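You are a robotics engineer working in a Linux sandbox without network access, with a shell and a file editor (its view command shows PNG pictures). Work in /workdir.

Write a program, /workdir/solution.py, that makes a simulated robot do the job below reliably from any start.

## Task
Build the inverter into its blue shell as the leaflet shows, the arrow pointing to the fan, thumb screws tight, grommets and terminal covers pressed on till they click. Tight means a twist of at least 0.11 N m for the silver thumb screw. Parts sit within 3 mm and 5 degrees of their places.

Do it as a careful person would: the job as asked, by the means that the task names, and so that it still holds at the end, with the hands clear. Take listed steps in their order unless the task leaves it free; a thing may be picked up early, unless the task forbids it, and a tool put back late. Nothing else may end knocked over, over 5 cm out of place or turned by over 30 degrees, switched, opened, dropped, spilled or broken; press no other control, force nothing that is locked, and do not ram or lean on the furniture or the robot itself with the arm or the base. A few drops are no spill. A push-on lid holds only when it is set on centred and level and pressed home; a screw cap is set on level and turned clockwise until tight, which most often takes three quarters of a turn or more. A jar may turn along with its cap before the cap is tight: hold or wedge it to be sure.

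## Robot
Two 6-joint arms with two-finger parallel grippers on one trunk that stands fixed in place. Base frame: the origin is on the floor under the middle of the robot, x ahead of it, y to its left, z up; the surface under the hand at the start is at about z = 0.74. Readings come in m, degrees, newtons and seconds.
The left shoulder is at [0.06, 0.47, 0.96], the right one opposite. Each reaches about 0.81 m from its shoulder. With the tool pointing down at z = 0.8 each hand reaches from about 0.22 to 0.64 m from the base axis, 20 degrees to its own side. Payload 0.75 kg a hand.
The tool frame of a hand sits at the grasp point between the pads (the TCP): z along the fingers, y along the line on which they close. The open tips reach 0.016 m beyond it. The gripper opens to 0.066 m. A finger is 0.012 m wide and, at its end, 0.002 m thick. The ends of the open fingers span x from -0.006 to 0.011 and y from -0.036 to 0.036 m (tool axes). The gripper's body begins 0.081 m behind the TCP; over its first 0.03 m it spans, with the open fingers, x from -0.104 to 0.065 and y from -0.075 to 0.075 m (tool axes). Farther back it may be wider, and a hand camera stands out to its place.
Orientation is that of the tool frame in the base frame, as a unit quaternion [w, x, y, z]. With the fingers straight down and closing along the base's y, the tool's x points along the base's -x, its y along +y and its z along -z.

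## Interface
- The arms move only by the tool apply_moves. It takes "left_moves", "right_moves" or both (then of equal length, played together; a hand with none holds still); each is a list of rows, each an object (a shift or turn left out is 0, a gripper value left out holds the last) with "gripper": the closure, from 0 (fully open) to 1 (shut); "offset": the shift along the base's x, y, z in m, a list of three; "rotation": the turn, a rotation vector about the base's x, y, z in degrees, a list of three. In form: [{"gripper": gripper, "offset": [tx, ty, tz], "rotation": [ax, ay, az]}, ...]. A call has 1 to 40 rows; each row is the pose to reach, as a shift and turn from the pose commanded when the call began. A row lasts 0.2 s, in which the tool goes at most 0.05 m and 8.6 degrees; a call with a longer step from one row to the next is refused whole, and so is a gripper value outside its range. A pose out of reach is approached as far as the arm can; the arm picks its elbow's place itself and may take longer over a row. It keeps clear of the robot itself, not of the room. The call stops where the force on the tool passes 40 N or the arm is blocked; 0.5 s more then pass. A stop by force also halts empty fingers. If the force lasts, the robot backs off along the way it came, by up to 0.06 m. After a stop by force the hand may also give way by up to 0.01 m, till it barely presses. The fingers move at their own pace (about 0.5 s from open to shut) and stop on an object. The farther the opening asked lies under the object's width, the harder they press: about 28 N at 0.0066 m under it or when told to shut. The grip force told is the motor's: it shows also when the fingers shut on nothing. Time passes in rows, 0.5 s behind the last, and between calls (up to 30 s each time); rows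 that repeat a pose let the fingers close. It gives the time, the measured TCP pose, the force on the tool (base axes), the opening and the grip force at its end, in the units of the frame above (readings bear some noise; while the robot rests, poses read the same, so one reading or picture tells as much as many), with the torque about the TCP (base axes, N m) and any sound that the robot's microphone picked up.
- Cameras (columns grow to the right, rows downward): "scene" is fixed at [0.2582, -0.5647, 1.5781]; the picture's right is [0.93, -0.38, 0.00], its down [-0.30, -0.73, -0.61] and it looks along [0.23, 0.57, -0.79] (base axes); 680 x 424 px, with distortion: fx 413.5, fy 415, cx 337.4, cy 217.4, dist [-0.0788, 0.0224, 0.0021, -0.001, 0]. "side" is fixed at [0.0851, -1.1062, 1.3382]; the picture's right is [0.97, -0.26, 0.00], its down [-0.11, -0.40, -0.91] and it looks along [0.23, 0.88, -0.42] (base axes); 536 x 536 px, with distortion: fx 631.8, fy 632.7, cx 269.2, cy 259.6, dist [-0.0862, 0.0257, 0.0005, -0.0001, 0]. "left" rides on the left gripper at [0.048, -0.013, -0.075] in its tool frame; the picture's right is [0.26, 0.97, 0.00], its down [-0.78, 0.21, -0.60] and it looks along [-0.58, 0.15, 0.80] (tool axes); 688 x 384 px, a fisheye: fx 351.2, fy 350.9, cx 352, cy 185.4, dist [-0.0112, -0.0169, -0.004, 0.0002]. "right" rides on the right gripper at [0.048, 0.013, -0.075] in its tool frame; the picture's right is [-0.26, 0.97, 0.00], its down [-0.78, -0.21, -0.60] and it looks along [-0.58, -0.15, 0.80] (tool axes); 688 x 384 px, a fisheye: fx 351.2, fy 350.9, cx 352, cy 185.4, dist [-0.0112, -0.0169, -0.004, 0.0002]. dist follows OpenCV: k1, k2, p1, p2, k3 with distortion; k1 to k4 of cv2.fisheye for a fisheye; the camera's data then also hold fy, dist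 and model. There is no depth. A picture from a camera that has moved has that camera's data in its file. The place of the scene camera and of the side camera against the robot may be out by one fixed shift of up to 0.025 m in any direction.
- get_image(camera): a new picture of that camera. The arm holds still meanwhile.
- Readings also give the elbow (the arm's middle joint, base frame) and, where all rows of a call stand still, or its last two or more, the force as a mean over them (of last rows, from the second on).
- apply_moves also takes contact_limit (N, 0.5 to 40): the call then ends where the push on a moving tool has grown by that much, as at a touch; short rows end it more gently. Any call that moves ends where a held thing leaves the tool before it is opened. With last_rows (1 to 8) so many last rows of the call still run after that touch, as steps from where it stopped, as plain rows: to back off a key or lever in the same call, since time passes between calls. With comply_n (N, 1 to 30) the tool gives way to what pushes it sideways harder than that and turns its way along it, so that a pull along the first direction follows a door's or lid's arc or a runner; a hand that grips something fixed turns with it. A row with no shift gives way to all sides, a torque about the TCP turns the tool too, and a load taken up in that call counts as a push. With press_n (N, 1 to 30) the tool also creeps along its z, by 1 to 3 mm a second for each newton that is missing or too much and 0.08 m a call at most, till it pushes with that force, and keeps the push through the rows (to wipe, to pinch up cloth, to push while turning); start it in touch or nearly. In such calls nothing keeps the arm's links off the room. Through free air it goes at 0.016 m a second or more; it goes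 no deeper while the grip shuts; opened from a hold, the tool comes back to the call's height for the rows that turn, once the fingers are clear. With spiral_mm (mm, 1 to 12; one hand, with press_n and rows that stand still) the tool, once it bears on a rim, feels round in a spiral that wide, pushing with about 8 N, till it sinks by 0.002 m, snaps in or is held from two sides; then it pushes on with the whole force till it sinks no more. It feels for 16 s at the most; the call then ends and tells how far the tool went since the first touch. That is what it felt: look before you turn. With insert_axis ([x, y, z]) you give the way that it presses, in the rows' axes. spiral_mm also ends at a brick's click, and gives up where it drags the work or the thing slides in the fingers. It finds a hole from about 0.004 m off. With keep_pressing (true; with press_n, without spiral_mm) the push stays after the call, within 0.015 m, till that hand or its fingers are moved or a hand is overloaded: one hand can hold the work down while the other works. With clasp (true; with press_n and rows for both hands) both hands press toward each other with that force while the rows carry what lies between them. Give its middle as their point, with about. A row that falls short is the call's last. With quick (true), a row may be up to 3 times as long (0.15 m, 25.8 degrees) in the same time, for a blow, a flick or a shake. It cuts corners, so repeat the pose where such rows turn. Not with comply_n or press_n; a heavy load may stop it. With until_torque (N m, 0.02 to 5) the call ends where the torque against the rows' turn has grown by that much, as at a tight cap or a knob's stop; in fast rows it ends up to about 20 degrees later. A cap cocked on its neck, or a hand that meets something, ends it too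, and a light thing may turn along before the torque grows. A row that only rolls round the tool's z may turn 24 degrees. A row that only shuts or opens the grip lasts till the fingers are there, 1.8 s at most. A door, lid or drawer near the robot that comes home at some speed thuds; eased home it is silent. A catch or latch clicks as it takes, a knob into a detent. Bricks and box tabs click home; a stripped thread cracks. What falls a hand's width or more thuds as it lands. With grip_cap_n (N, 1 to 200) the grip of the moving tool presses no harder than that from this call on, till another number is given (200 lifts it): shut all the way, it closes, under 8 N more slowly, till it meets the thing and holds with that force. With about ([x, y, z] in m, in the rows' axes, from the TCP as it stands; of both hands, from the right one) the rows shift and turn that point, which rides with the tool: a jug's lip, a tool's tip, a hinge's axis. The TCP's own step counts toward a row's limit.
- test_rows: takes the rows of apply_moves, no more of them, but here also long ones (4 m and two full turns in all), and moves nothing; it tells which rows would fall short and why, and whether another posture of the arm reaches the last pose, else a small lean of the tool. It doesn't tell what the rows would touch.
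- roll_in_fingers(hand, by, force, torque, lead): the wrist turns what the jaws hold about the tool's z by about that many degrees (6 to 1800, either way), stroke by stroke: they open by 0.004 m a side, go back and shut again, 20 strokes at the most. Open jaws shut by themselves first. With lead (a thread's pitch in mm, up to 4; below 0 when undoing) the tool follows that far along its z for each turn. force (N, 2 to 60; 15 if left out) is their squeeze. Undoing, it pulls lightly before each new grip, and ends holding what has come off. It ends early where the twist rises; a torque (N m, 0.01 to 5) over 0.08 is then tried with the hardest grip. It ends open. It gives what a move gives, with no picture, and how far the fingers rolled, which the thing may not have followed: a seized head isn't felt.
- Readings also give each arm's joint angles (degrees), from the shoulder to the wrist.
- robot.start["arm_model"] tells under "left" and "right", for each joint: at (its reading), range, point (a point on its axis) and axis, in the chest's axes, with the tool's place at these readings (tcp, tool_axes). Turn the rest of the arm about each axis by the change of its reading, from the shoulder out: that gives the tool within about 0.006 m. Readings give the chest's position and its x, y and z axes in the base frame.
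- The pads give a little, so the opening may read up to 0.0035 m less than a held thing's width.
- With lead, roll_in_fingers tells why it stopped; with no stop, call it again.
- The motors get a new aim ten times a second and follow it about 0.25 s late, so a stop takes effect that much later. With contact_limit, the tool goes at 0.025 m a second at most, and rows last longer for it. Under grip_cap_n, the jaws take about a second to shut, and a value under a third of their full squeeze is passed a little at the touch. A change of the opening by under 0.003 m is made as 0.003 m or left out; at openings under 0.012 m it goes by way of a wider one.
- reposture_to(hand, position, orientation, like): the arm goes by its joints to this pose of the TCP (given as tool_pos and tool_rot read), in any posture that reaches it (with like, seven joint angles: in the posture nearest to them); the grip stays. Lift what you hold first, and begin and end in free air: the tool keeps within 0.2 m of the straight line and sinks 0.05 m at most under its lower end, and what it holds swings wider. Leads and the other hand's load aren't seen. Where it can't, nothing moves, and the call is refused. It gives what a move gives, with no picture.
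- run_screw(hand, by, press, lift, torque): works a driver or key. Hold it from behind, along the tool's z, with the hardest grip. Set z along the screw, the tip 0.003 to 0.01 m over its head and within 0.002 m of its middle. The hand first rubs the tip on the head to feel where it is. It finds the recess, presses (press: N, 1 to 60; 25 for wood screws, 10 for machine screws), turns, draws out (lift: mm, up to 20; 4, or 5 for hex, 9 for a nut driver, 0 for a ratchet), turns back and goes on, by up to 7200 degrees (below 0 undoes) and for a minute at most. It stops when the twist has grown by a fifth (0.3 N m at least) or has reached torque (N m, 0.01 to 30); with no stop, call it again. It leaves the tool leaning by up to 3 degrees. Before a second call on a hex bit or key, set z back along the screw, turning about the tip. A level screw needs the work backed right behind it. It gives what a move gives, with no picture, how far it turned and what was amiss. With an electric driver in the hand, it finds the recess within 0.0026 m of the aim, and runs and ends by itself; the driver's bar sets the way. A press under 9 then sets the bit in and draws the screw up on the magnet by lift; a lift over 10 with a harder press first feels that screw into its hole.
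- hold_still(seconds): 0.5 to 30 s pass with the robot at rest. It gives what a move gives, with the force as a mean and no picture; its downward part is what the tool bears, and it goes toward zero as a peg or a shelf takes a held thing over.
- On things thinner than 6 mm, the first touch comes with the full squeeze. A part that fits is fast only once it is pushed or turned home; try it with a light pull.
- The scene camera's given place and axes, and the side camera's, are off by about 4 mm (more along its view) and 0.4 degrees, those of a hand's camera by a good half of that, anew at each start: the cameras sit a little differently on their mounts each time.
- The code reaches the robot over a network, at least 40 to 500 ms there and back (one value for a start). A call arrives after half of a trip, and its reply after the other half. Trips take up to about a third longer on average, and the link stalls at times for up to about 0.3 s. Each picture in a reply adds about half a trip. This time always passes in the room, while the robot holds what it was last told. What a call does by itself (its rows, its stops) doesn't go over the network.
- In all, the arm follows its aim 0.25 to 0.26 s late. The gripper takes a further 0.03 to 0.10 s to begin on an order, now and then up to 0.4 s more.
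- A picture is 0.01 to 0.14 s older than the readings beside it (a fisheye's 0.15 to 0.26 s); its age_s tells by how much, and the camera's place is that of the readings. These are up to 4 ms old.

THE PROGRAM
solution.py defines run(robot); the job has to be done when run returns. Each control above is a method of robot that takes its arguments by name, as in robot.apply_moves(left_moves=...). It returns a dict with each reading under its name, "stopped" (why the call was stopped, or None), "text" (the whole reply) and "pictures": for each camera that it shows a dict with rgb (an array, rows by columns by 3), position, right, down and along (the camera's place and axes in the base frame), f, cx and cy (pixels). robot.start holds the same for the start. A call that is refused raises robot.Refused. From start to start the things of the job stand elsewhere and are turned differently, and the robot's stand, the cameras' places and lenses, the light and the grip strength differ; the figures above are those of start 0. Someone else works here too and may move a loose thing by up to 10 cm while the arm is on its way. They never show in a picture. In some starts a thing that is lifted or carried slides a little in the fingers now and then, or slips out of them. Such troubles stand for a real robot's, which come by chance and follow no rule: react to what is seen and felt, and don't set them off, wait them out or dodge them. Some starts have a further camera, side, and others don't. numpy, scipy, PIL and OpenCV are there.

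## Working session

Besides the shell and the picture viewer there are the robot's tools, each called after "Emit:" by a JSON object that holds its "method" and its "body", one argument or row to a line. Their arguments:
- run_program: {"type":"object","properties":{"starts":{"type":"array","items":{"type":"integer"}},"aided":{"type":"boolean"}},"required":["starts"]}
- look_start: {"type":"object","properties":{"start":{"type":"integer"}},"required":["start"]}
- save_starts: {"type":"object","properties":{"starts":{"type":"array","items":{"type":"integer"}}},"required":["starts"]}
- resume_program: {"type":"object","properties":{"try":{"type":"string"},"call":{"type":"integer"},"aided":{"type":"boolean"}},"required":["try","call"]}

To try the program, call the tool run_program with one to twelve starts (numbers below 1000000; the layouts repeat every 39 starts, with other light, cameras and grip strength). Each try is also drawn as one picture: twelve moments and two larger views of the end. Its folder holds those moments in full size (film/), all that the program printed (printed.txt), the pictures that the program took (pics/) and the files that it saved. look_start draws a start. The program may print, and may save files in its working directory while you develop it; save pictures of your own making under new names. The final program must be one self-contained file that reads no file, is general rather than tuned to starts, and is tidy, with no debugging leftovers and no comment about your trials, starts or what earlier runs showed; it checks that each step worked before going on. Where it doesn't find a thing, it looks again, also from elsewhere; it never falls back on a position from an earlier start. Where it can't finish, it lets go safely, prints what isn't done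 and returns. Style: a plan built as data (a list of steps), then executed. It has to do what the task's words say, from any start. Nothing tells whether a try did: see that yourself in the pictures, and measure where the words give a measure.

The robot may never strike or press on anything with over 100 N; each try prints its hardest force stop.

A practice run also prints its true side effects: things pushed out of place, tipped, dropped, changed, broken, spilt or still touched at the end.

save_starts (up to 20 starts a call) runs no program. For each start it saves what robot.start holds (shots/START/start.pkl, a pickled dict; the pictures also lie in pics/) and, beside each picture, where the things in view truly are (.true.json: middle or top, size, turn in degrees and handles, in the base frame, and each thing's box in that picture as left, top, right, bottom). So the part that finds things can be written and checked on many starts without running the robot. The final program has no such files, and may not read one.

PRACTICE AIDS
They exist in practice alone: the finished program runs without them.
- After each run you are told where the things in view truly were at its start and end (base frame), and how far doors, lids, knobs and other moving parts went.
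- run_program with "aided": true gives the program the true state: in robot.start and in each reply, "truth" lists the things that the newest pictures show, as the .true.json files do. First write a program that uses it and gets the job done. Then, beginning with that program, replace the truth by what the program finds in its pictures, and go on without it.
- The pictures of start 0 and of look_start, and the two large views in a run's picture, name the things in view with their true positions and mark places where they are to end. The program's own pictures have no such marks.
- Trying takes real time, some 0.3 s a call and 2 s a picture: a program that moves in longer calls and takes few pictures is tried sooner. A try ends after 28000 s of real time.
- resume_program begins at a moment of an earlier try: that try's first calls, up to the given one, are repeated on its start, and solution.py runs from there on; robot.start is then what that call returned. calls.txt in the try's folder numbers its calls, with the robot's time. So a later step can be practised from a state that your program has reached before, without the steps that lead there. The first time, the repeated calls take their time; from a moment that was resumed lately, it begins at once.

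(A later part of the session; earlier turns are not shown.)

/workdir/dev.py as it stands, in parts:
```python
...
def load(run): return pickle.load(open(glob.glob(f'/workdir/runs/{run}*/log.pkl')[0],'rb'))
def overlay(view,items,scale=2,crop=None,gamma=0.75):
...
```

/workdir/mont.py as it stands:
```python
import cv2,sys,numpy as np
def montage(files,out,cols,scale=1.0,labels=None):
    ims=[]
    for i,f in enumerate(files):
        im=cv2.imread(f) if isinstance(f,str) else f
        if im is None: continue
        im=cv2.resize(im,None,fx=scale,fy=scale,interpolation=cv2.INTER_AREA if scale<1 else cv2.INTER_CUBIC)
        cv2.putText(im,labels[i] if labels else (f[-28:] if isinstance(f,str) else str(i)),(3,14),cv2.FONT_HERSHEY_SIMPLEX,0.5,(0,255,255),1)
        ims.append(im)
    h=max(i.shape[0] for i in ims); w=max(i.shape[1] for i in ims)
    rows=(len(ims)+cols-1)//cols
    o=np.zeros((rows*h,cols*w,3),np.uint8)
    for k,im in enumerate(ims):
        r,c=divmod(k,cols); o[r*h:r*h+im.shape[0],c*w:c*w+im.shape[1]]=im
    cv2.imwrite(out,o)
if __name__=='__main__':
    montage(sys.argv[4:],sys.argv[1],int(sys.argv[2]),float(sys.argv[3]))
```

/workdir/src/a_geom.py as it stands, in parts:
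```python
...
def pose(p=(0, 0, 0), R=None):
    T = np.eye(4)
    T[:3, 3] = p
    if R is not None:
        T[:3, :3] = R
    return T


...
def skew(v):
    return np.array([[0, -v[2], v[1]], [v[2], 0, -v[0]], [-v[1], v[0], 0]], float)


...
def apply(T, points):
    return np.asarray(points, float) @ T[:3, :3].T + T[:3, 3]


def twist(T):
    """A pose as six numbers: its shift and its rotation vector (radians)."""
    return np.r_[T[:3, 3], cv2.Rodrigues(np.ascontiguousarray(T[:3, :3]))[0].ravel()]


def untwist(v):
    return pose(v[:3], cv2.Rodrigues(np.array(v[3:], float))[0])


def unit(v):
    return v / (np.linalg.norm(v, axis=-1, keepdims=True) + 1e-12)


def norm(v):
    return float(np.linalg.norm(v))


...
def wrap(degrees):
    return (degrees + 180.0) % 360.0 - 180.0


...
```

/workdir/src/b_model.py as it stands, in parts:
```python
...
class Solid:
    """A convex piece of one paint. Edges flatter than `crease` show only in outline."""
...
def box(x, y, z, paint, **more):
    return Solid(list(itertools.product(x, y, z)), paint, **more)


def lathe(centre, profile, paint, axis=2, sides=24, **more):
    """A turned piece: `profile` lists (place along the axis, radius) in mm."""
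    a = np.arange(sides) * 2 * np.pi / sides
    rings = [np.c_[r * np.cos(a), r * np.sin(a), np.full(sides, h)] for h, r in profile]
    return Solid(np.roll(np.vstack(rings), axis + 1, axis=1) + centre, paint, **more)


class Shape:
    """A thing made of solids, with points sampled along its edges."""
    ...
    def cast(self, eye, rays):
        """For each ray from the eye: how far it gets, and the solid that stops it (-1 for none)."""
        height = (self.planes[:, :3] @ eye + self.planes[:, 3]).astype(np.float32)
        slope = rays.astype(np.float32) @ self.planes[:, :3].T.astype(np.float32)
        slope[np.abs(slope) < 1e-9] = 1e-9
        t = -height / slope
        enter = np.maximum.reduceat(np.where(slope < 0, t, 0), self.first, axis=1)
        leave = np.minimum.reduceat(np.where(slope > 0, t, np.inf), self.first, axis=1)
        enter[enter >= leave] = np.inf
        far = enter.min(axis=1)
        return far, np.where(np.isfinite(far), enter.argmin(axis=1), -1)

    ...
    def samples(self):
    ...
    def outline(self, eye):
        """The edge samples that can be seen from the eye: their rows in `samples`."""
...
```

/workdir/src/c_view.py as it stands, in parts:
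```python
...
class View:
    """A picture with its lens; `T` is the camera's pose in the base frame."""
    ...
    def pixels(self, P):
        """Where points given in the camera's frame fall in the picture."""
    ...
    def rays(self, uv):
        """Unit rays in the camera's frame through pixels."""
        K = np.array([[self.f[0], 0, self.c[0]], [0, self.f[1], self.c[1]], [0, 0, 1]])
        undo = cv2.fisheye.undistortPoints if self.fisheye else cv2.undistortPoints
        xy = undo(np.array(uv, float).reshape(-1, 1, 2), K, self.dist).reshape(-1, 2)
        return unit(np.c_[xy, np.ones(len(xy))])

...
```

View /workdir/v/a.png

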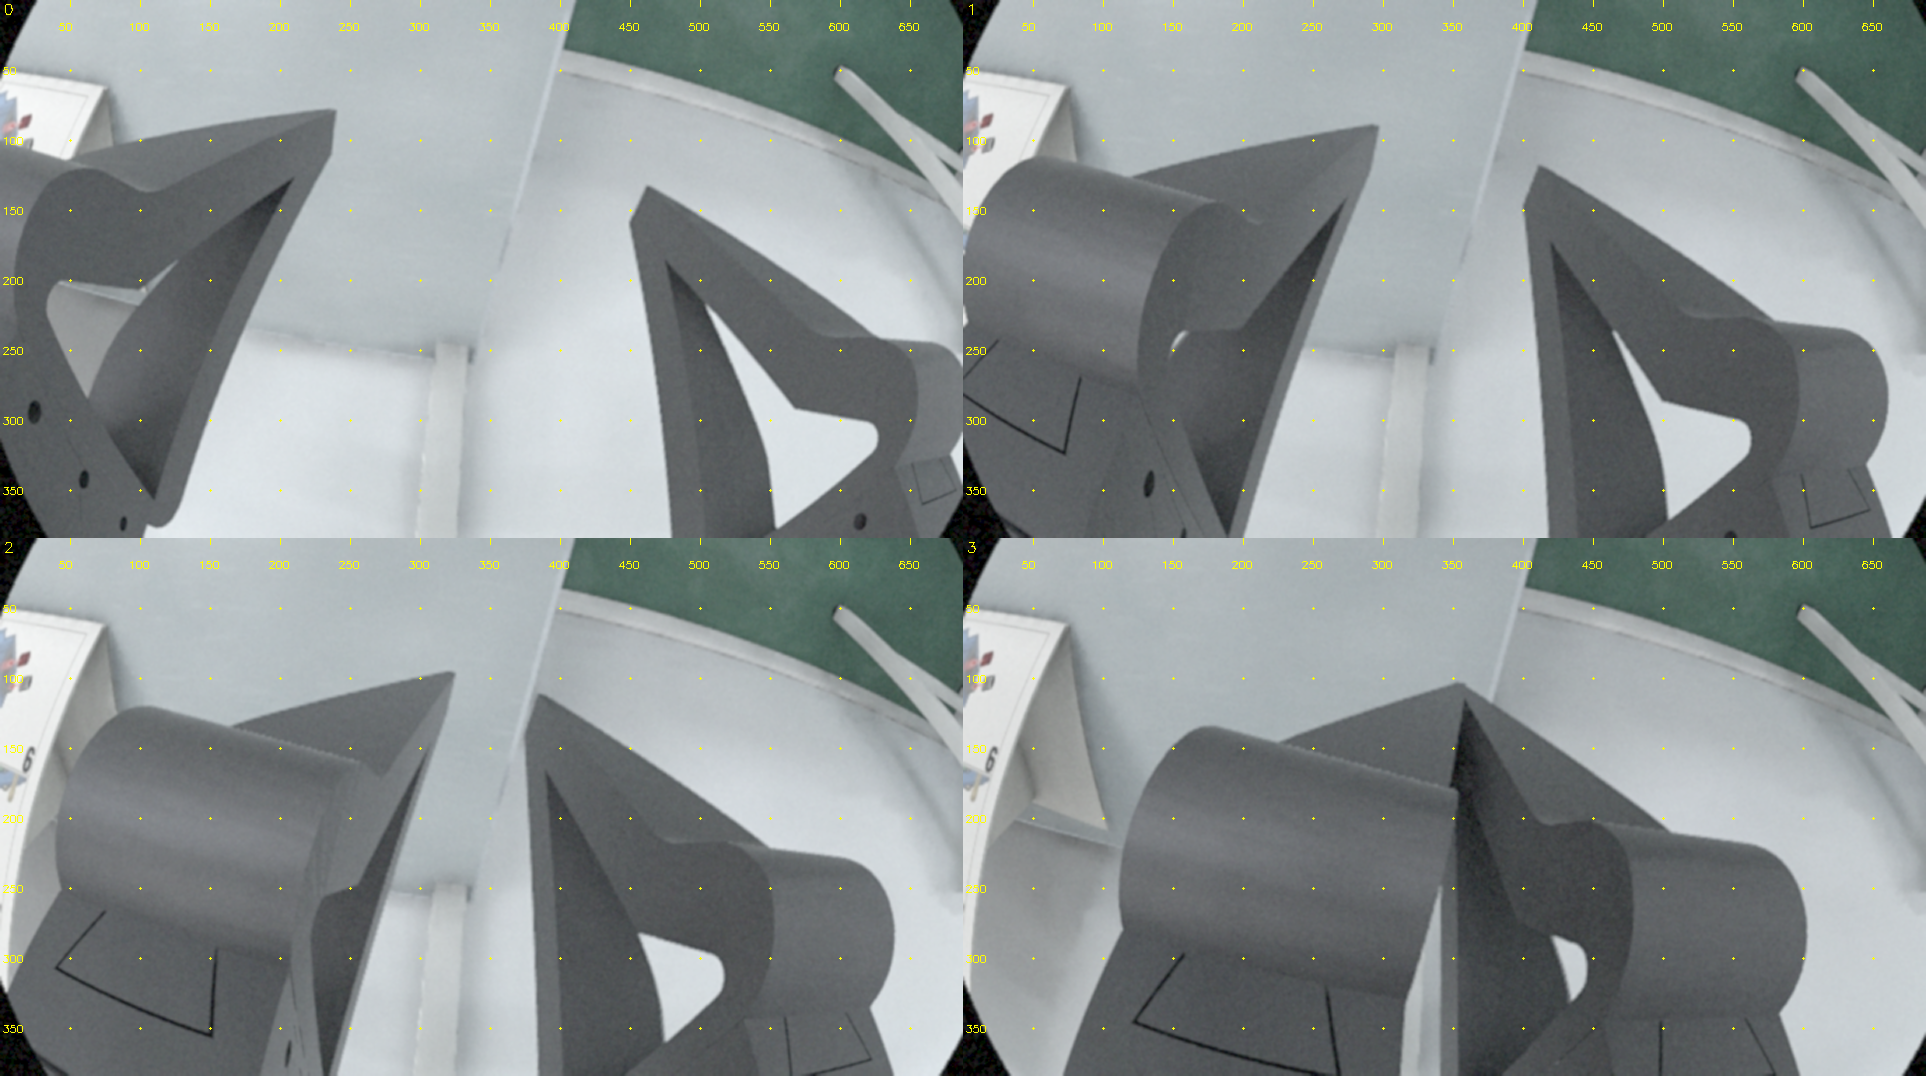

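```bash
cd /workdir; cat >> dev.py <<'E'
def tool_of(r,h):
    q=r[h+'_tool_rot']; return pose(r[h+'_tool_pos'],Rotation.from_quat(list(q[1:])+list(q[:1])).as_matrix())
E
cat > t1.py <<'E'
from dev import *
L=load('007_start15')
Ms={'left':[],'right':[]}
for l in L:
    Ms[l['cam']].append(twist(inv(tool_of(l['r'],l['cam']))@View(l['pic']).T))
for h in Ms:
    m=np.median(Ms[h],0); print(h,m[:3]*1000,np.std(Ms[h],0)*1000); print(untwist(m)[:3,:3].round(4).tolist())
M=untwist(np.median(Ms['left'],0)); v=View(L[0]['pic'],M)
def onplane(uv,y):
    r=v.rays(uv)@M[:3,:3].T; return (M[:3,3]+r*((y-M[1,3])/r[:,1:2]))*1000
def tri(obs):
    A=0;B=0
    for uv,y in obs:
        r=(v.rays(uv)@M[:3,:3].T)[0]; o=M[:3,3]-[0,y,0]; K=np.eye(3)-np.outer(r,r); A=A+K;B=B+K@o
    return np.linalg.solve(A,B)*1000
g=np.array([.0659,.0331,.0172,0])/2
print('A far',tri(zip([(462,132),(412,118),(386,111)],g)))
print('B far',tri(zip([(450,157),(400,146),(375,140)],g)))
print('A near',tri(zip([(239,78),(297,89),(325,96)],-g)))
print('far face',onplane([(462,132),(450,157),(476,185),(582,240),(568,291),(622,241),(650,270),(655,310),(640,332),(628,312),(555,378),(472,300),(481,383),(499,383),(615,372)],g[0]))
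print('near face',onplane([(237,109),(209,127),(110,137),(60,120),(20,170),(112,356),(120,372),(130,350),(170,240),(25,293)],-g[0]))
print('cyl outer far',tri(zip([(660,285),(638,285),(602,282)],g[1:])), tri(zip([(645,332),(622,335),(582,340)],g[1:])))
print('cyl outer near',tri(zip([(42,252),(112,280)],-g[2:])))
print('mark',tri(zip([(73,323),(151,355)],-g[1:3])),tri(zip([(40,307),(122,345)],-g[2:4])))
E
python3 t1.py
```

```text
left [ 48.52 -12.83 -75.96] [1.23 1.06 0.44 1.32 1.61 1.58]
[[0.2553, -0.776, -0.5767], [0.9669, 0.205, 0.1523], [0.0001, -0.5964, 0.8027]]
right [ 47.64  13.16 -74.94] [0.58 0.67 0.29 1.33 1.37 1.33]
[[-0.2567, -0.7757, -0.5765], [0.9665, -0.2057, -0.1535], [0.0005, -0.5966, 0.8026]]
A far [10.99 -1.56 15.08]
B far [ 1.94 -2.21 13.84]
A near [12.03 -2.1  13.06]
far face [[  9.68  32.95  18.29]
 [ -0.08  32.95  18.5 ]
 [  5.21  32.95  -3.7 ]
 [ 23.42  32.95 -42.65]
 [ 16.12  32.95 -47.6 ]
 [ 29.59  32.95 -49.22]
 [ 31.06  32.95 -56.47]
 [ 28.85  32.95 -61.71]
 [ 25.23  32.95 -62.66]
 [ 24.76  32.95 -58.7 ]
 [  6.86  32.95 -59.55]
 [-10.86  32.95 -29.6 ]
 [-14.62  32.95 -50.4 ]
 [ -8.42  32.95 -53.18]
 [ 18.84  32.95 -65.28]]
near face [[  5.91 -32.95   6.38]
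 [ 12.48 -32.95 -16.35]
 [ 29.45 -32.95 -49.9 ]
 [ 35.25 -32.95 -57.03]
 [ 34.44 -32.95 -62.76]
 [  5.02 -32.95 -62.72]
 [  0.65 -32.95 -63.34]
 [ -0.32 -32.95 -59.05]
 [  2.02 -32.95 -38.14]
 [ 26.16 -32.95 -67.67]]
cyl outer far [ 29.54  21.19 -57.8 ] [ 24.12  20.59 -62.09]
cyl outer near [ 24.49 -26.58 -62.33]
mark [ 21.97 -13.31 -66.53] [ 24.55 -23.44 -67.51]
```

```bash
cd /workdir; python3 - <<'E'
s=open('src/b_model.py').read()
s=s.replace('''        """For each ray from the eye: how far it gets, and the solid that stops it (-1 for none)."""''','''        """For each ray from the eye: how far it gets, the solid it meets (-1 for none), the normal there."""''')
s=s.replace('''        return far, np.where(np.isfinite(far), enter.argmin(axis=1), -1)''','''        face = np.abs(t - np.minimum(far, 9.0)[:, None]).argmin(axis=1)
        return far, np.where(np.isfinite(far), enter.argmin(axis=1), -1), self.planes[face, :3]''')
open('src/b_model.py','w').write(s)
E
cat >> src/c_view.py <<'E'

    def sample(self, image, uv):
        uv = np.asarray(uv, np.float32)
        uv = uv if uv.ndim == 3 else uv[None]
        return cv2.remap(image, uv[..., 0], uv[..., 1], cv2.INTER_LINEAR)

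    @cached_property
    def colour(self):
        """The picture, smoothed and scaled so that the grey bench is about (1, 1, 1)."""
        image = cv2.GaussianBlur(self.rgb.astype(np.float32), (0, 0), 0.7)
        some = image[::4, ::4].reshape(-1, 3)
        bright = some.mean(axis=1)
        grey = (np.ptp(some, axis=1) < 0.22 * bright) & (bright > 0.55 * np.percentile(bright, 85))
        return image / (np.median(some[grey], axis=0) if grey.sum() > 50 else np.float32(140))

    def mask(self, paint, least=0.4):
        return ((likeness(paint, self.colour) > least) & (self.clear > 0)).astype(np.uint8)


# Each paint: its hue (degrees) and how far that may be off, its range of saturation, its range of brightness.
PAINTS = {
    "blue": (220, 16, (0.38, 1.0), (0.12, 9.0)),
    "yellow": (54, 12, (0.35, 1.0), (0.55, 9.0)),
    "brass": (41, 10, (0.38, 1.0), (0.15, 9.0)),
    "wood": (30, 8, (0.38, 1.0), (0.15, 9.0)),
    "red": (356, 12, (0.50, 1.0), (0.30, 9.0)),
    "pink": (342, 14, (0.17, 0.62), (0.65, 9.0)),
    "green": (140, 32, (0.28, 1.0), (0.10, 9.0)),
    "pale": (66, 26, (0.08, 0.30), (0.75, 9.0)),
    "silver": (0, 180, (0.0, 0.20), (0.55, 9.0)),
    "black": (0, 180, (0.0, 0.42), (0.0, 0.52)),
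}


def likeness(paint, colour):
    """How well colours (last axis) suit a paint, from 0 to 1."""
    hue, spread, saturation, brightness = PAINTS[paint]
    h, s, v = np.moveaxis(cv2.cvtColor(np.ascontiguousarray(colour, np.float32), cv2.COLOR_RGB2HSV), -1, 0)

    def ramp(x):
        return np.clip(0.5 + x, 0, 1)

    return (ramp((1.5 * spread - np.abs(wrap(h - hue))) / spread)
            * ramp((s - saturation[0]) / (0.5 * saturation[0]) if saturation[0] else 1) * ramp((saturation[1] - s) / 0.15 if saturation[1] < 1 else 1)
            * ramp((v - brightness[0]) / (0.5 * brightness[0]) if brightness[0] else 1) * ramp((brightness[1] - v) / 0.3))
E
cat > src/d_fit.py <<'E'


# ---------------------------------------------------------------- fitting a shape to a picture

Edges = namedtuple("Edges", "index points normals targets weights bold")
Fit = namedtuple("Fit", "T cover seen spread")


def find_edges(view, shape, seen_as, reach, hidden_by=()):
    """Search `reach` pixels to both sides of each visible edge sample for that edge in the picture.

    `seen_as` is the shape's pose in the camera's frame; `hidden_by` lists other (shape, pose) pairs there.
    """
    eye = inv(seen_as)[:3, 3]
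    index = shape.outline(eye)
    P = apply(seen_as, shape.samples[index, :3])
    uv = view.pixels(P)
    along = view.pixels(P + 0.1 * MM * shape.samples[index, 3:6] @ seen_as[:3, :3].T) - uv
    normals = unit(along[:, ::-1] * (1, -1))
    keep = (P[:, 2] > 0.01) & ((uv > 3) & (uv < view.size - 4)).all(axis=1)
    if keep.any():
        keep[keep] = view.sample(view.clear, uv[keep])[0] > 0
    for other, T in hidden_by:
        keep &= other.cast(inv(T)[:3, 3], unit(P) @ T[:3, :3])[0] > np.linalg.norm(P, axis=1) - MM
    index, uv, normals = index[keep], uv[keep], normals[keep]
    if not len(index):
        return Edges(index, np.zeros((0, 3)), normals, uv, np.zeros(0), np.zeros(0, bool))

    (far_a, a, face_a), (far_b, b, face_b) = (
        shape.cast(eye, view.rays(uv + side * normals) @ seen_as[:3, :3]) for side in (-1.5, 1.5))
    paint_a, paint_b = shape.paints[a], shape.paints[b]
    bold = paint_a != paint_b
    creased = (a >= 0) & ((face_a * face_b).sum(axis=1) < 0.85) & (reach <= 2)
    keep = bold | creased
    index, uv, normals, paint_a, paint_b, bold = (x[keep] for x in (index, uv, normals, paint_a, paint_b, bold))
    if not len(index):
        return Edges(index, np.zeros((0, 3)), normals, uv, np.zeros(0), bold)

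    steps = np.arange(-reach - 2, reach + 3)
    line = uv[:, None] + steps[:, None] * normals[:, None]
    colour = view.sample(view.colour, line)
    clear = view.sample(view.clear, line) > 0
    change = np.linalg.norm(colour[:, 2:] - colour[:, :-2], axis=2)
    before, here, after = change[:, :-2], change[:, 1:-1], change[:, 2:]
    score = np.tanh(here / 0.12) * ((here >= before) & (here > after) & clear[:, :-4] & clear[:, 4:])
    for paint in set(paint_a[bold]) | set(paint_b[bold]):
        if paint:
            like = likeness(paint, colour)
            for own, other, inner, outer in ((paint_a, paint_b, like[:, :-4], like[:, 4:]),
                                             (paint_b, paint_a, like[:, 4:], like[:, :-4])):
                rows = bold & (own == paint)
                score[rows] *= inner[rows]
                rows &= other == ""
                score[rows] *= 1 - 0.85 * outer[rows]
    best = (score * np.exp(-0.5 * (steps[2:-2] / (reach + 0.5)) ** 2)).argmax(axis=1)
    pick = np.arange(len(index)), best
    fine = 0.5 * (after[pick] - before[pick]) / np.maximum(2 * here[pick] - before[pick] - after[pick], 1e-6)
    targets = uv + (steps[2:-2][best] + np.clip(fine, -0.5, 0.5))[:, None] * normals
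    weights = np.where(score[pick] > 0.12, score[pick], 0) * np.where(bold, 1.0, 0.3)
    return Edges(index, shape.samples[index, :3], normals, targets, weights, bold)


def edge_misfit(view, seen_as, edges):
    """How far each edge lies off in pixels, and how that changes with a twist of the shape."""
    P = apply(seen_as, edges.points)
    uv = view.pixels(P)
    pull = np.stack([((view.pixels(P + 1e-5 * axis) - uv) * edges.normals).sum(axis=1)
                     for axis in seen_as[:3, :3].T], axis=1) / 1e-5
    return ((edges.targets - uv) * edges.normals).sum(axis=1), np.c_[pull, np.cross(edges.points, pull)]


def doubt(mm, degrees):
    """A covariance of a twist from its spreads along and about the three axes."""
    return np.diag(np.r_[np.ones(3) * mm * MM, np.radians(np.ones(3) * degrees)] ** 2)


def carried(T, covariance):
    """The covariance of a twist in one frame, as seen from the frame in which that has the pose T."""
    A = np.block([[T[:3, :3], skew(T[:3, 3]) @ T[:3, :3]], [np.zeros((3, 3)), T[:3, :3]]])
    return A @ covariance @ A.T


def fit_shape(view, shape, guess, spread, reaches=(14, 10, 6, 4, 2, 2), hidden_by=(), start=None):
    """Fit a shape's pose (base frame) to a picture, given a guess and its covariance in the shape's frame."""
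    to_camera = inv(view.T)
    hidden_by = [(other, to_camera @ T) for other, T in hidden_by]
    expected = to_camera @ guess
    seen_as = expected if start is None else to_camera @ start
    prior = information = np.linalg.inv(spread)
    cover = seen = 0
    for reach in reaches:
        edges = find_edges(view, shape, seen_as, reach, hidden_by)
        seen = int(edges.bold.sum())
        if (edges.weights > 0).sum() < 6:
            return Fit(view.T @ seen_as, 0.0, seen, spread)
        for scale in (max(0.5, reach / 2), max(0.5, reach / 4), max(0.5, reach / 6)):
            miss, J = edge_misfit(view, seen_as, edges)
            w = edges.weights / (1 + (miss / scale) ** 2) ** 2 / (1 + scale ** 2)
            information = prior + J.T @ (w[:, None] * J)
            step = np.linalg.solve(information, J.T @ (w * miss) - prior @ twist(inv(expected) @ seen_as))
            seen_as = seen_as @ untwist(step)
        cover = float(((np.abs(miss) < max(1.0, reach / 3)) & (edges.weights > 0) & edges.bold).sum()) / max(seen, 1)
    return Fit(view.T @ seen_as, cover, seen, np.linalg.inv(information))
E
cat >> dev.py <<'E'
def tune(make,params,obs,fixed=(),rounds=(4,3,2,2),prior=1.0,verbose=True):
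    """obs: list of dict(view,T,spread[,guess,extra]); joint fit of the dims and each pose (Schur)"""
    P=dict(params); names=[k for k in P if k not in fixed]; P0=dict(P)
    for o in obs: o.setdefault('guess',o['T'].copy())
    for reach in rounds:
        H=np.eye(len(names))/prior**2/25; b=np.array([P0[k]-P[k] for k in names])/prior**2/25; cov=[]
        cache={}
        for o in obs:
            ex=o.get('extra',{}); key=repr(ex)
            if key not in cache:
                sh=make(**P,**ex); S=sh.samples; D=[]
                for k in names:
                    s2=make(**{**P,k:P[k]+0.01},**ex)
                    # move each sample as its solid's nearest edge moves
                    d=np.zeros((len(S),3))
                    for si,(a,c) in enumerate(zip(sh.solids,s2.solids)):
                        dc=(c.corners-a.corners)/0.01
                        if not np.abs(dc).max()>1e-9 or not a.drawn: continue
                        rows=np.flatnonzero(S[:,13]==si); j=0
                        for e in a.edges:
                            cnt=max(1,round(norm(e[1]-e[0])/sh.spacing)); t=((np.arange(cnt)+.5)/cnt)[:,None]
                            i0=np.abs(a.corners-e[0]).sum(1).argmin(); i1=np.abs(a.corners-e[1]).sum(1).argmin()
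                            d[rows[j:j+cnt]]=dc[i0]*(1-t)+dc[i1]*t; j+=cnt
                    D.append(d)
                cache[key]=(sh,np.array(D))
            sh,D=cache[key]; v=o['view']
            f=fit_shape(v,sh,o['guess'],o['spread'],(reach,),start=o['T'],hidden_by=o.get('hid',())); o['T']=f.T; o['cover']=f.cover; cov.append(f.cover)
            sa=inv(v.T)@f.T; e=find_edges(v,sh,sa,reach,[(a,inv(v.T)@b_) for a,b_ in o.get('hid',())])
            if len(e.index)<6: continue
            miss,J=edge_misfit(v,sa,e); sc=max(.6,reach/3); w=e.weights/(1+(miss/sc)**2)**2
            Jd=np.einsum('knj,nj->nk',D[:,e.index],J[:,:3])
            pr=np.linalg.inv(o['spread']); A=pr+J.T@(w[:,None]*J); B=J.T@(w[:,None]*Jd); g=J.T@(w*miss)-pr@twist(inv(o['guess'])@f.T)
            H+=Jd.T@(w[:,None]*Jd)-B.T@np.linalg.solve(A,B); b+=Jd.T@(w*miss)-B.T@np.linalg.solve(A,g)
        st=np.linalg.solve(H,b)
        for k,s in zip(names,st): P[k]+=s
    sd=np.sqrt(np.diag(np.linalg.inv(H)))
    if verbose: print('cover',np.round(np.percentile(cov,[0,10,50,90]),2),', '.join(f'{k}={P[k]:.2f}'+(f'(±{s:.1f})' if s>.15 else '') for k,s in zip(names,sd)))
    return P
E
cat > t2.py <<'E'
from dev import *
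MOUNT={'left':pose((.048,-.013,-.075),Rotation.from_matrix([[0.256, -0.7758, -0.5766], [0.9667, 0.2053, 0.153], [0, -0.5965, 0.8026]]).as_matrix())}
F=np.diag([1,-1,1,1.]); MOUNT['right']=F@MOUNT['left']@np.diag([-1,1,1,1.])
def make(gap,y0,ax,bx,tz,t,cx,dx,ex,ey,fx):
    s=[]
    for sg in (1,-1):
        g=gap/2+y0
        pts=[(ax,0,tz),(bx,0,tz),(ax,t,tz),(bx,t,tz),(cx,0,-40),(dx,0,-40),(ex,ey,-40),(fx,ey,-40)]
        s.append(Solid([(x,sg*(g+y),z) for x,y,z in pts],'black',crease=200%180))
        s.append(box((5,34),(sg*g,sg*(g+30)),(-70,-38),'black',drawn=False))
    return Shape(s,1.0)
P=dict(y0=0,ax=10,bx=0,tz=15,t=1.,cx=24,dx=-9,ex=22,ey=18,fx=-5)
if __name__=='__main__':
    L=load('007_start15')
    ims=[]
    for i in (0,2,3,41):
        h=L[i]['cam']; v=View(L[i]['pic'],MOUNT[h]); sh=make(L[i]['r'][h+'_finger_gap']*1000,**P)
        f=fit_shape(v,sh,np.eye(4),doubt(2.5,0.25)); print(f.cover,twist(f.T)[:3]*1000)
        ims.append(overlay(v,[(sh,np.eye(4)),(sh,f.T)],1.4))
    montage(ims,'v/a.png',2)
E
python3 t2.py
```

```text
0.6680327868852459 [ 0.95 -2.71  1.31]
0.6555023923444976 [ 1.08 -2.17  0.81]
0.3963963963963964 [ 0.88 -1.55  0.85]
0.5625 [-1.44  2.54 -0.86]
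```

View /workdir/v/a.png

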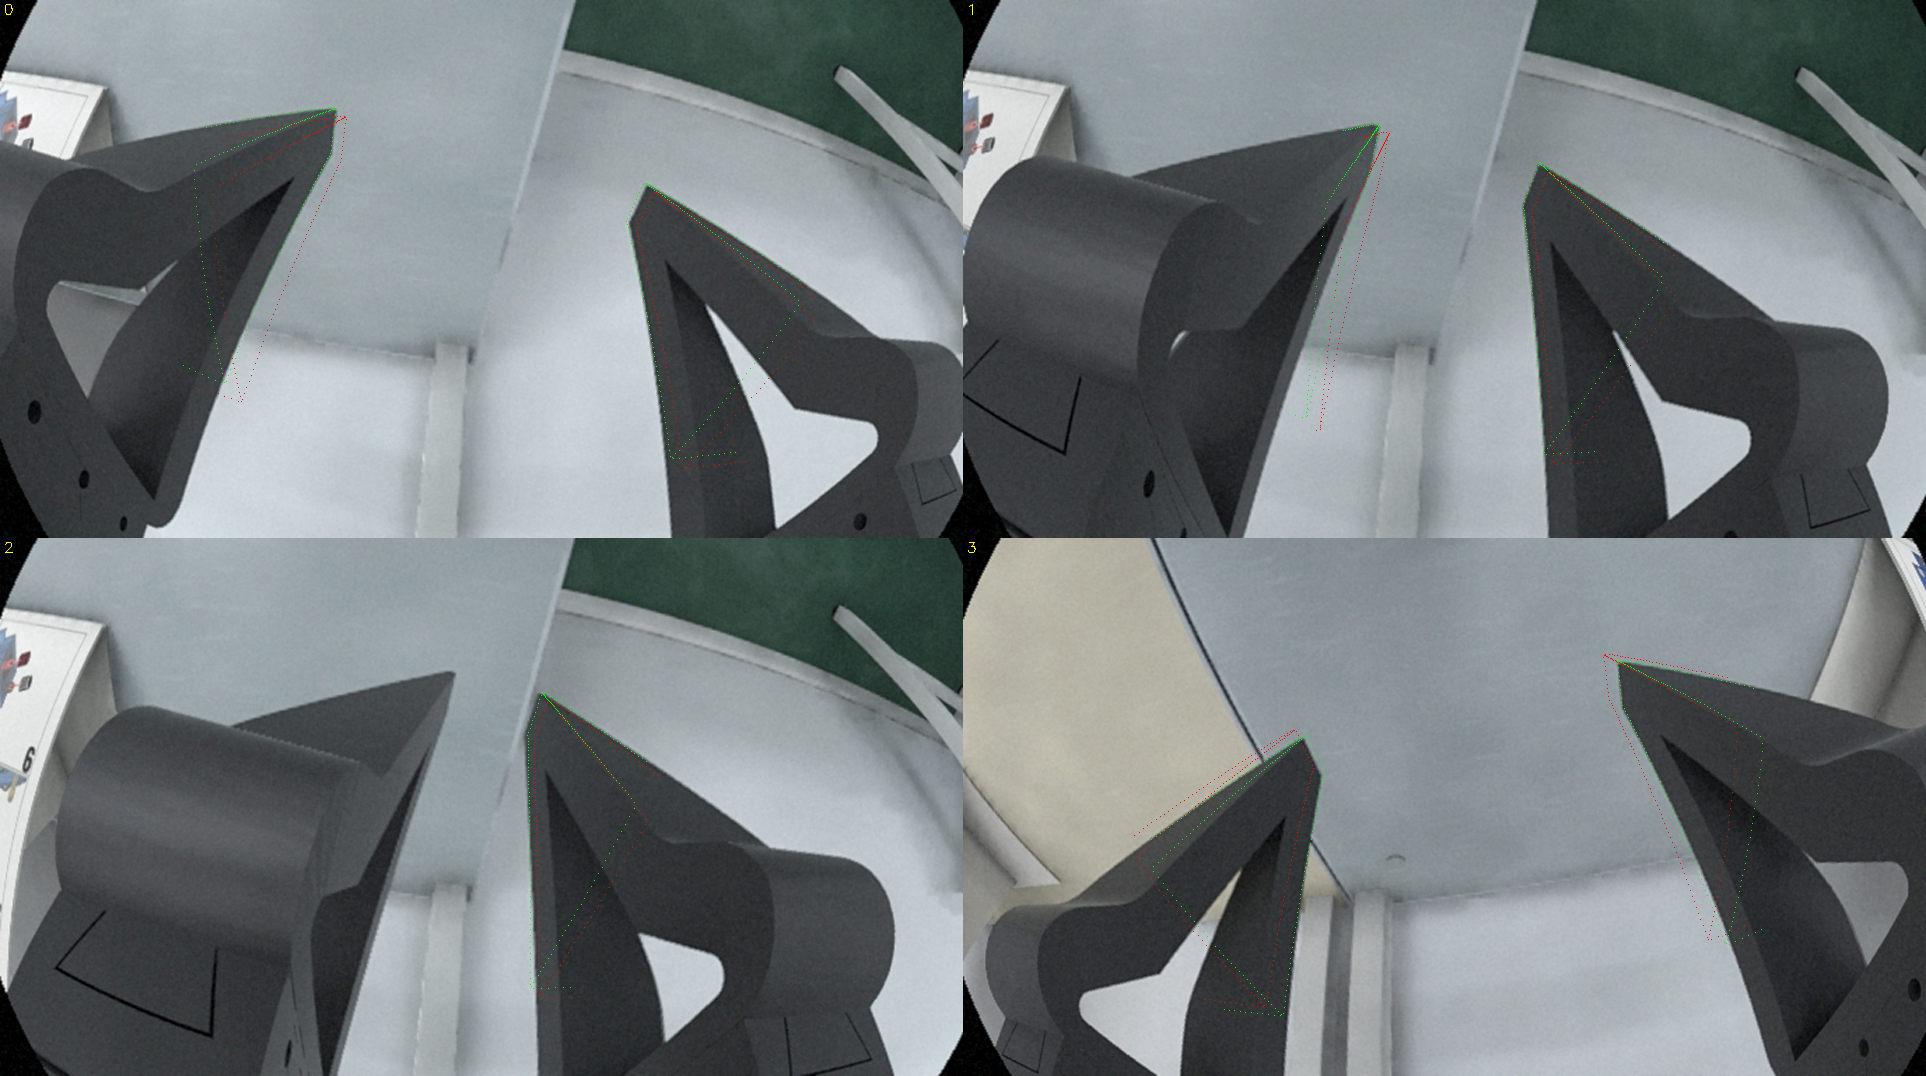

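```bash
cd /workdir; cat > t2.py <<'E'
from dev import *
MOUNT={'left':pose((.048,-.013,-.075),Rotation.from_matrix([[0.256, -0.7758, -0.5766], [0.9667, 0.2053, 0.153], [0, -0.5965, 0.8026]]).as_matrix())}
F=np.diag([1,-1,1,1.]); MOUNT['right']=F@MOUNT['left']@np.diag([-1,1,1,1.])
def make(gap,y0,y1,ax,bx,tz,t,cx,dx,ex,ey,fx):
    s=[]
    for sg in (1,-1):
        g=gap/2
        pts=[(ax,y0,tz),(bx,y0,tz),(ax,y0+t,tz),(bx,y0+t,tz),(cx,y1,-40),(dx,y1,-40),(ex,ey,-40),(fx,ey,-40)]
        s.append(Solid([(x,sg*(g+y),z) for x,y,z in pts],'black',crease=179))
        s.append(box((-15,34),(sg*(g+1),sg*(g+30)),(-70,-38),'black',drawn=False))
    return Shape(s,1.0)
P=dict(y0=0,y1=1.5,ax=10,bx=0,tz=15,t=.5,cx=22,dx=-9,ex=22,ey=18,fx=-5)
if __name__=='__main__':
    obs=[]
    for s in range(39):
        d=pickle.load(open(f'shots/{s}/start.pkl','rb'))
        for h in MOUNT:
            v=View(d['pictures'][h],MOUNT[h]); obs.append(dict(view=v,T=np.eye(4),spread=doubt(2,.25),extra=dict(gap=66)))
    for run in ('007_start8','007_start15','007_start22'):
        for l in load(run):
            h=l['cam']; g=l['r'][h+'_finger_gap']*1000
            if l['tag']=='finger' and g>20: obs.append(dict(view=View(l['pic'],MOUNT[h]),T=np.eye(4),spread=doubt(2,.25),extra=dict(gap=g)))
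    for o in obs:
        o['guess']=np.eye(4); o['T']=fit_shape(o['view'],make(**P,**o['extra']),np.eye(4),o['spread'],(20,14,10,6,4)).T
    P=tune(make,P,obs,fixed=('cx','fx','ey'),rounds=(4,3,3,2,2,2,2))
    tw=np.array([twist(o['T']) for o in obs])*np.r_[[1000]*3,[57.3]*3]
    print(tw[:78:2].mean(0),tw[1:78:2].mean(0),tw[:78].std(0)); 
    for o,t in zip(obs[78:],tw[78:]): print(round(o['extra']['gap'],1),t,round(o['cover'],2))
    print(np.array([o['cover'] for o in obs[:78]]))
    montage([overlay(o['view'],[(make(**P,**o['extra']),o['T'])],4,(200,60,500,220)) for o in obs[84:86]],'v/a.png',1)
E
time python3 t2.py
```

```text
cover [0.31 0.93 0.98 1.  ] y0=-2.24, y1=2.29, ax=11.80(±0.3), bx=2.55(±0.3), tz=9.68(±0.4), t=1.66, dx=-14.53(±0.3), ex=22.56(±0.2)
[ 0.27 -1.62  0.14 -0.01  0.    0.13] [-0.69  0.93  1.01  0.09  0.02 -0.11] [1.83 1.86 2.38 0.1  0.09 0.16]
66.1 [-0.2  -1.74 -1.48  0.04 -0.06  0.2 ] 1.0
50.1 [ 0.77 -2.02 -3.8   0.01 -0.18  0.23] 1.0
33.0 [-0.34 -2.08  0.05  0.   -0.11  0.01] 0.31
66.1 [-0.94  1.75  5.08  0.09 -0.03 -0.12] 1.0
50.1 [ 0.1   2.02  2.46  0.15 -0.12 -0.15] 0.98
33.0 [ 2.53  2.69 -3.62  0.11 -0.13 -0.2 ] 0.95
65.9 [ 1.55 -2.97 -0.52 -0.02  0.03  0.16] 1.0
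49.9 [ 2.54 -3.22 -3.02 -0.08 -0.08  0.2 ] 0.99
33.1 [ 2.35 -3.93 -1.82 -0.04 -0.1  -0.21] 0.63
65.9 [-0.68  2.81 -2.82  0.1   0.05 -0.15] 0.99
49.9 [ 0.3   3.08 -5.04  0.18 -0.05 -0.15] 1.0
33.1 [-1.22  3.02 -0.22  0.03 -0.05 -0.03] 0.31
66.0 [-1.56  0.35  3.24  0.06 -0.1   0.11] 1.0
50.1 [-0.6   0.06  0.92  0.01 -0.18  0.16] 1.0
33.0 [ 1.81 -0.7  -4.87 -0.08 -0.18  0.14] 0.94
66.0 [ 1.97  1.46  2.24 -0.01  0.2   0.01] 1.0
50.1 [ 2.85  1.7  -0.06  0.04  0.07 -0.05] 0.99
33.0 [ 5.06  2.35 -5.87  0.08 -0.01 -0.16] 0.94
[0.95 0.96 0.98 0.96 0.98 0.95 0.98 0.95 0.94 0.96 0.98 0.99 0.96 0.98 0.95 0.95 0.99 0.98 1.   1.   0.62 0.98 0.99 1.   0.98 0.98 0.98 0.99 0.99 0.99 0.96 0.93 0.99 0.99 0.89 0.98 0.98 1.   0.96
 0.97 0.99 0.99 0.94 0.89 0.96 1.   1.   0.96 1.   0.94 0.99 0.64 1.   0.97 0.95 0.99 0.96 0.97 0.99 0.99 0.95 1.   0.99 0.99 0.96 0.93 0.99 1.   0.97 0.95 0.66 0.98 1.   0.99 0.94 0.97 0.99 1.  ]
real	0m7.457s
user	0m6.975s
sys	0m0.634s
```

```bash
cd /workdir; sed -i "s/P=dict(y0=0,y1=1.5,ax=10,bx=0,tz=15,t=.5,cx=22,dx=-9,ex=22,ey=18,fx=-5)/P=dict(y0=0,y1=4.5,ax=9.5,bx=-0.5,tz=16,t=1.7,cx=20,dx=-17,ex=21,ey=21,fx=-5)/; s/fixed=('cx','fx','ey')/fixed=('cx','fx','ey','tz','y0')/" t2.py; python3 t2.py | head -20
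```

```text
cover [0.89 0.95 0.99 1.  ] y1=4.88, ax=9.01(±0.2), bx=-0.90(±0.2), t=1.83, dx=-19.72(±0.2), ex=21.61(±0.2)
[ 0.47 -0.86 -0.13 -0.04  0.01  0.13] [-0.58  0.06  0.86  0.13  0.02 -0.13] [2.01 1.56 2.68 0.13 0.1  0.17]
66.1 [-0.06 -0.93 -1.72 -0.01 -0.08  0.22] 1.0
50.1 [-0.03 -0.96 -1.8  -0.01 -0.2   0.21] 1.0
33.0 [ 0.08 -1.01 -2.12  0.06 -0.19  0.1 ] 1.0
66.1 [-0.86  0.96  5.28  0.13 -0.02 -0.13] 1.0
50.1 [-0.79  0.98  5.15  0.14 -0.11 -0.15] 1.0
33.0 [-0.52  1.08  4.39 -0.   -0.09 -0.08] 1.0
65.9 [ 1.79 -2.25 -0.7  -0.06  0.04  0.18] 1.0
49.9 [ 1.86 -2.28 -0.81 -0.09 -0.08  0.21] 1.0
33.1 [ 1.71 -2.25 -0.42 -0.   -0.09  0.18] 1.0
65.9 [-0.6   2.08 -3.13  0.15  0.02 -0.17] 1.0
49.9 [-0.54  2.12 -3.18  0.22 -0.1  -0.16] 1.0
33.1 [-0.7   2.06 -2.83  0.07 -0.12 -0.15] 1.0
66.0 [-1.52  1.31  3.34  0.   -0.1   0.12] 1.0
50.1 [-1.54  1.32  3.43 -0.   -0.18  0.14] 1.0
33.0 [-1.38  1.24  2.89  0.12 -0.17  0.  ] 1.0
66.0 [ 2.23  0.64  2.23  0.03  0.22 -0.01] 1.0
50.1 [ 2.21  0.62  2.36  0.05  0.06 -0.06] 0.99
33.0 [ 2.38  0.66  1.96 -0.04  0.03 -0.1 ] 0.99
```

View /workdir/v/a.png

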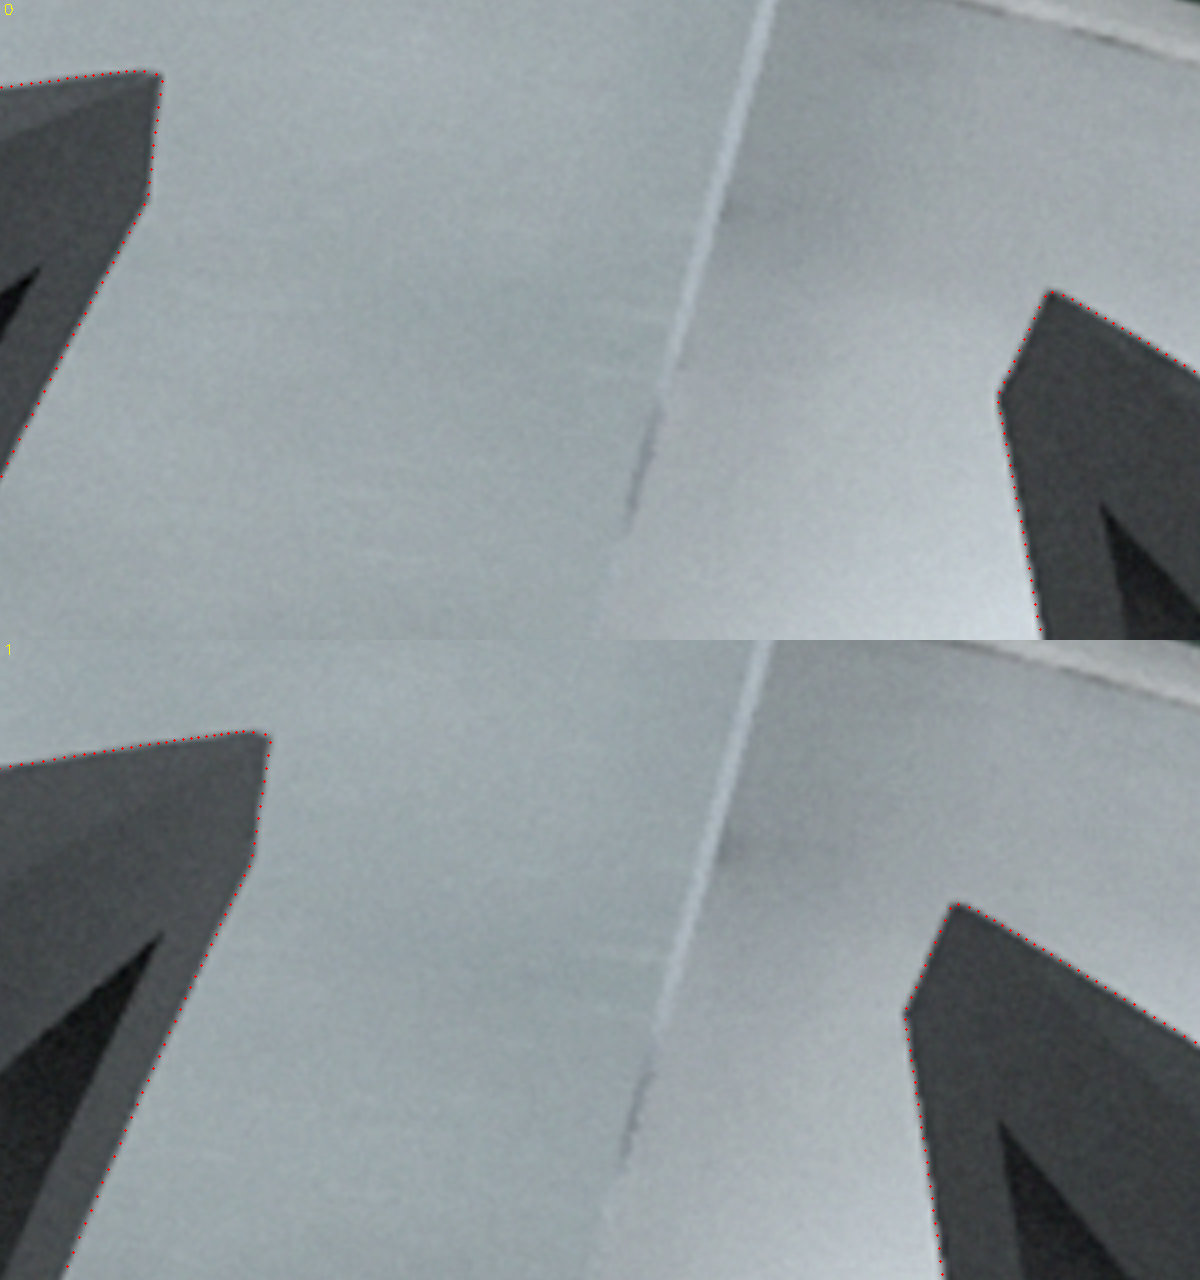

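```bash
cd /workdir; cat > src/e_parts.py <<'E'


# ---------------------------------------------------------------- the hand (tool frame, mm)

def both(make):
    return [make(1), make(-1)]


def finger(side, gap, drawn=True):
    corners = [(9, 0, 16), (-0.9, 0, 16), (9, 1.8, 16), (-0.9, 1.8, 16),
               (20, 4.9, -40), (-19.7, 4.9, -40), (21.6, 21, -40), (-5, 21, -40)]
    return Solid([(x, side * (gap / 2 + y), z) for x, y, z in corners], "black", crease=179, drawn=drawn)


def knuckle(side, gap):
    y = side * (gap / 2 + np.array([6.0, 28.5]))
    root = [(x, side * (gap / 2 + b), z) for x, b, z in
            [(20, 4.9, -38), (-19.5, 4.7, -38), (21.6, 20.6, -38), (-5, 21, -38),
             (23, 6, -55), (-26, 6, -55), (23, 27, -55), (-8, 27, -55),
             (24, 7, -81), (-26, 8, -81), (24, 33, -81), (-8, 33, -81)]]
    return [Solid(root, "black", drawn=False),
            lathe((22.7, 0, -54.5), [(y[0], 7.8), (y[1], 7.8)], "black", axis=1, sides=12, drawn=False)]


def fingers(gap):
    """The two fingers at an opening in mm."""
    return Shape([finger(1, gap), finger(-1, gap)] + knuckle(1, gap) + knuckle(-1, gap), 1.0)
E
cat >> dev.py <<'E'
MOUNT={'left':pose((.048,-.013,-.075),Rotation.from_matrix([[0.256, -0.7758, -0.5766], [0.9667, 0.2053, 0.153], [0, -0.5965, 0.8026]]).as_matrix())}
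MOUNT['right']=np.diag([1,-1,1,1.])@MOUNT['left']@np.diag([-1,1,1,1.])
_mk={}
def finger_clear(v,M,gap):
    key=(M.tobytes(),round(gap*2000))
    if key not in _mk:
        w,h=v.size; uv=np.stack(np.meshgrid(np.arange(0.5,w,2),np.arange(0.5,h,2)),-1).reshape(-1,2)
        rays=v.rays(uv); hit=(fingers(gap*1000).cast(M[:3,3],rays@M[:3,:3].T)[1]>=0)|(rays[:,2]<0.5)
        m=cv2.resize(hit.reshape(h//2,w//2).astype(np.uint8),(w,h),interpolation=cv2.INTER_NEAREST)
        _mk[key]=1-cv2.dilate(m,np.ones((5,5),np.uint8))
    return _mk[key]
def calib(pic,h,gap):
    v=View(pic,MOUNT[h]); f=fit_shape(v,fingers(gap*1000),np.eye(4),doubt(2.2,.22),(24,16,10,6,4,3,3)); return inv(f.T)@MOUNT[h],f
def views(run,tag=None):
    L=load(run); M={}; out=[]
    for l in L:
        h=l['cam']
        if h not in MOUNT: continue
        gap=l['r'][h+'_finger_gap']
        if h not in M:
            d=glob.glob(f'/workdir/runs/{run}*/pics/000_{h}.png')[0]; p=json.load(open(d[:-3]+'json')); p['rgb']=cv2.imread(d)[:,:,::-1].copy()
            M[h]=calib(p,h,0.066)[0]
        v=View(l['pic']); v.tool=v.T@inv(MOUNT[h]); v.M=M[h]; v.T=v.tool@M[h]; v.clear=finger_clear(v,M[h],gap); v.hand=h; v.l=l; v.q=np.array(l['r'][h+'_joint angles'])
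        if tag is None or l['tag'] in tag: out.append(v)
    return out
E
cat > t1.py <<'E'
from dev import *
V=views('007_start15',['finger'])
ims=[]
for v in V[:5:2]+V[8:9]:
    im=overlay(v,[],1); cs,_=cv2.findContours(v.clear,cv2.RETR_LIST,cv2.CHAIN_APPROX_NONE); cv2.drawContours(im,cs,-1,(0,0,255),1); ims.append(im)
montage(ims,'v/a.png',2)
E
python3 t1.py
```

```text
(no output)
```

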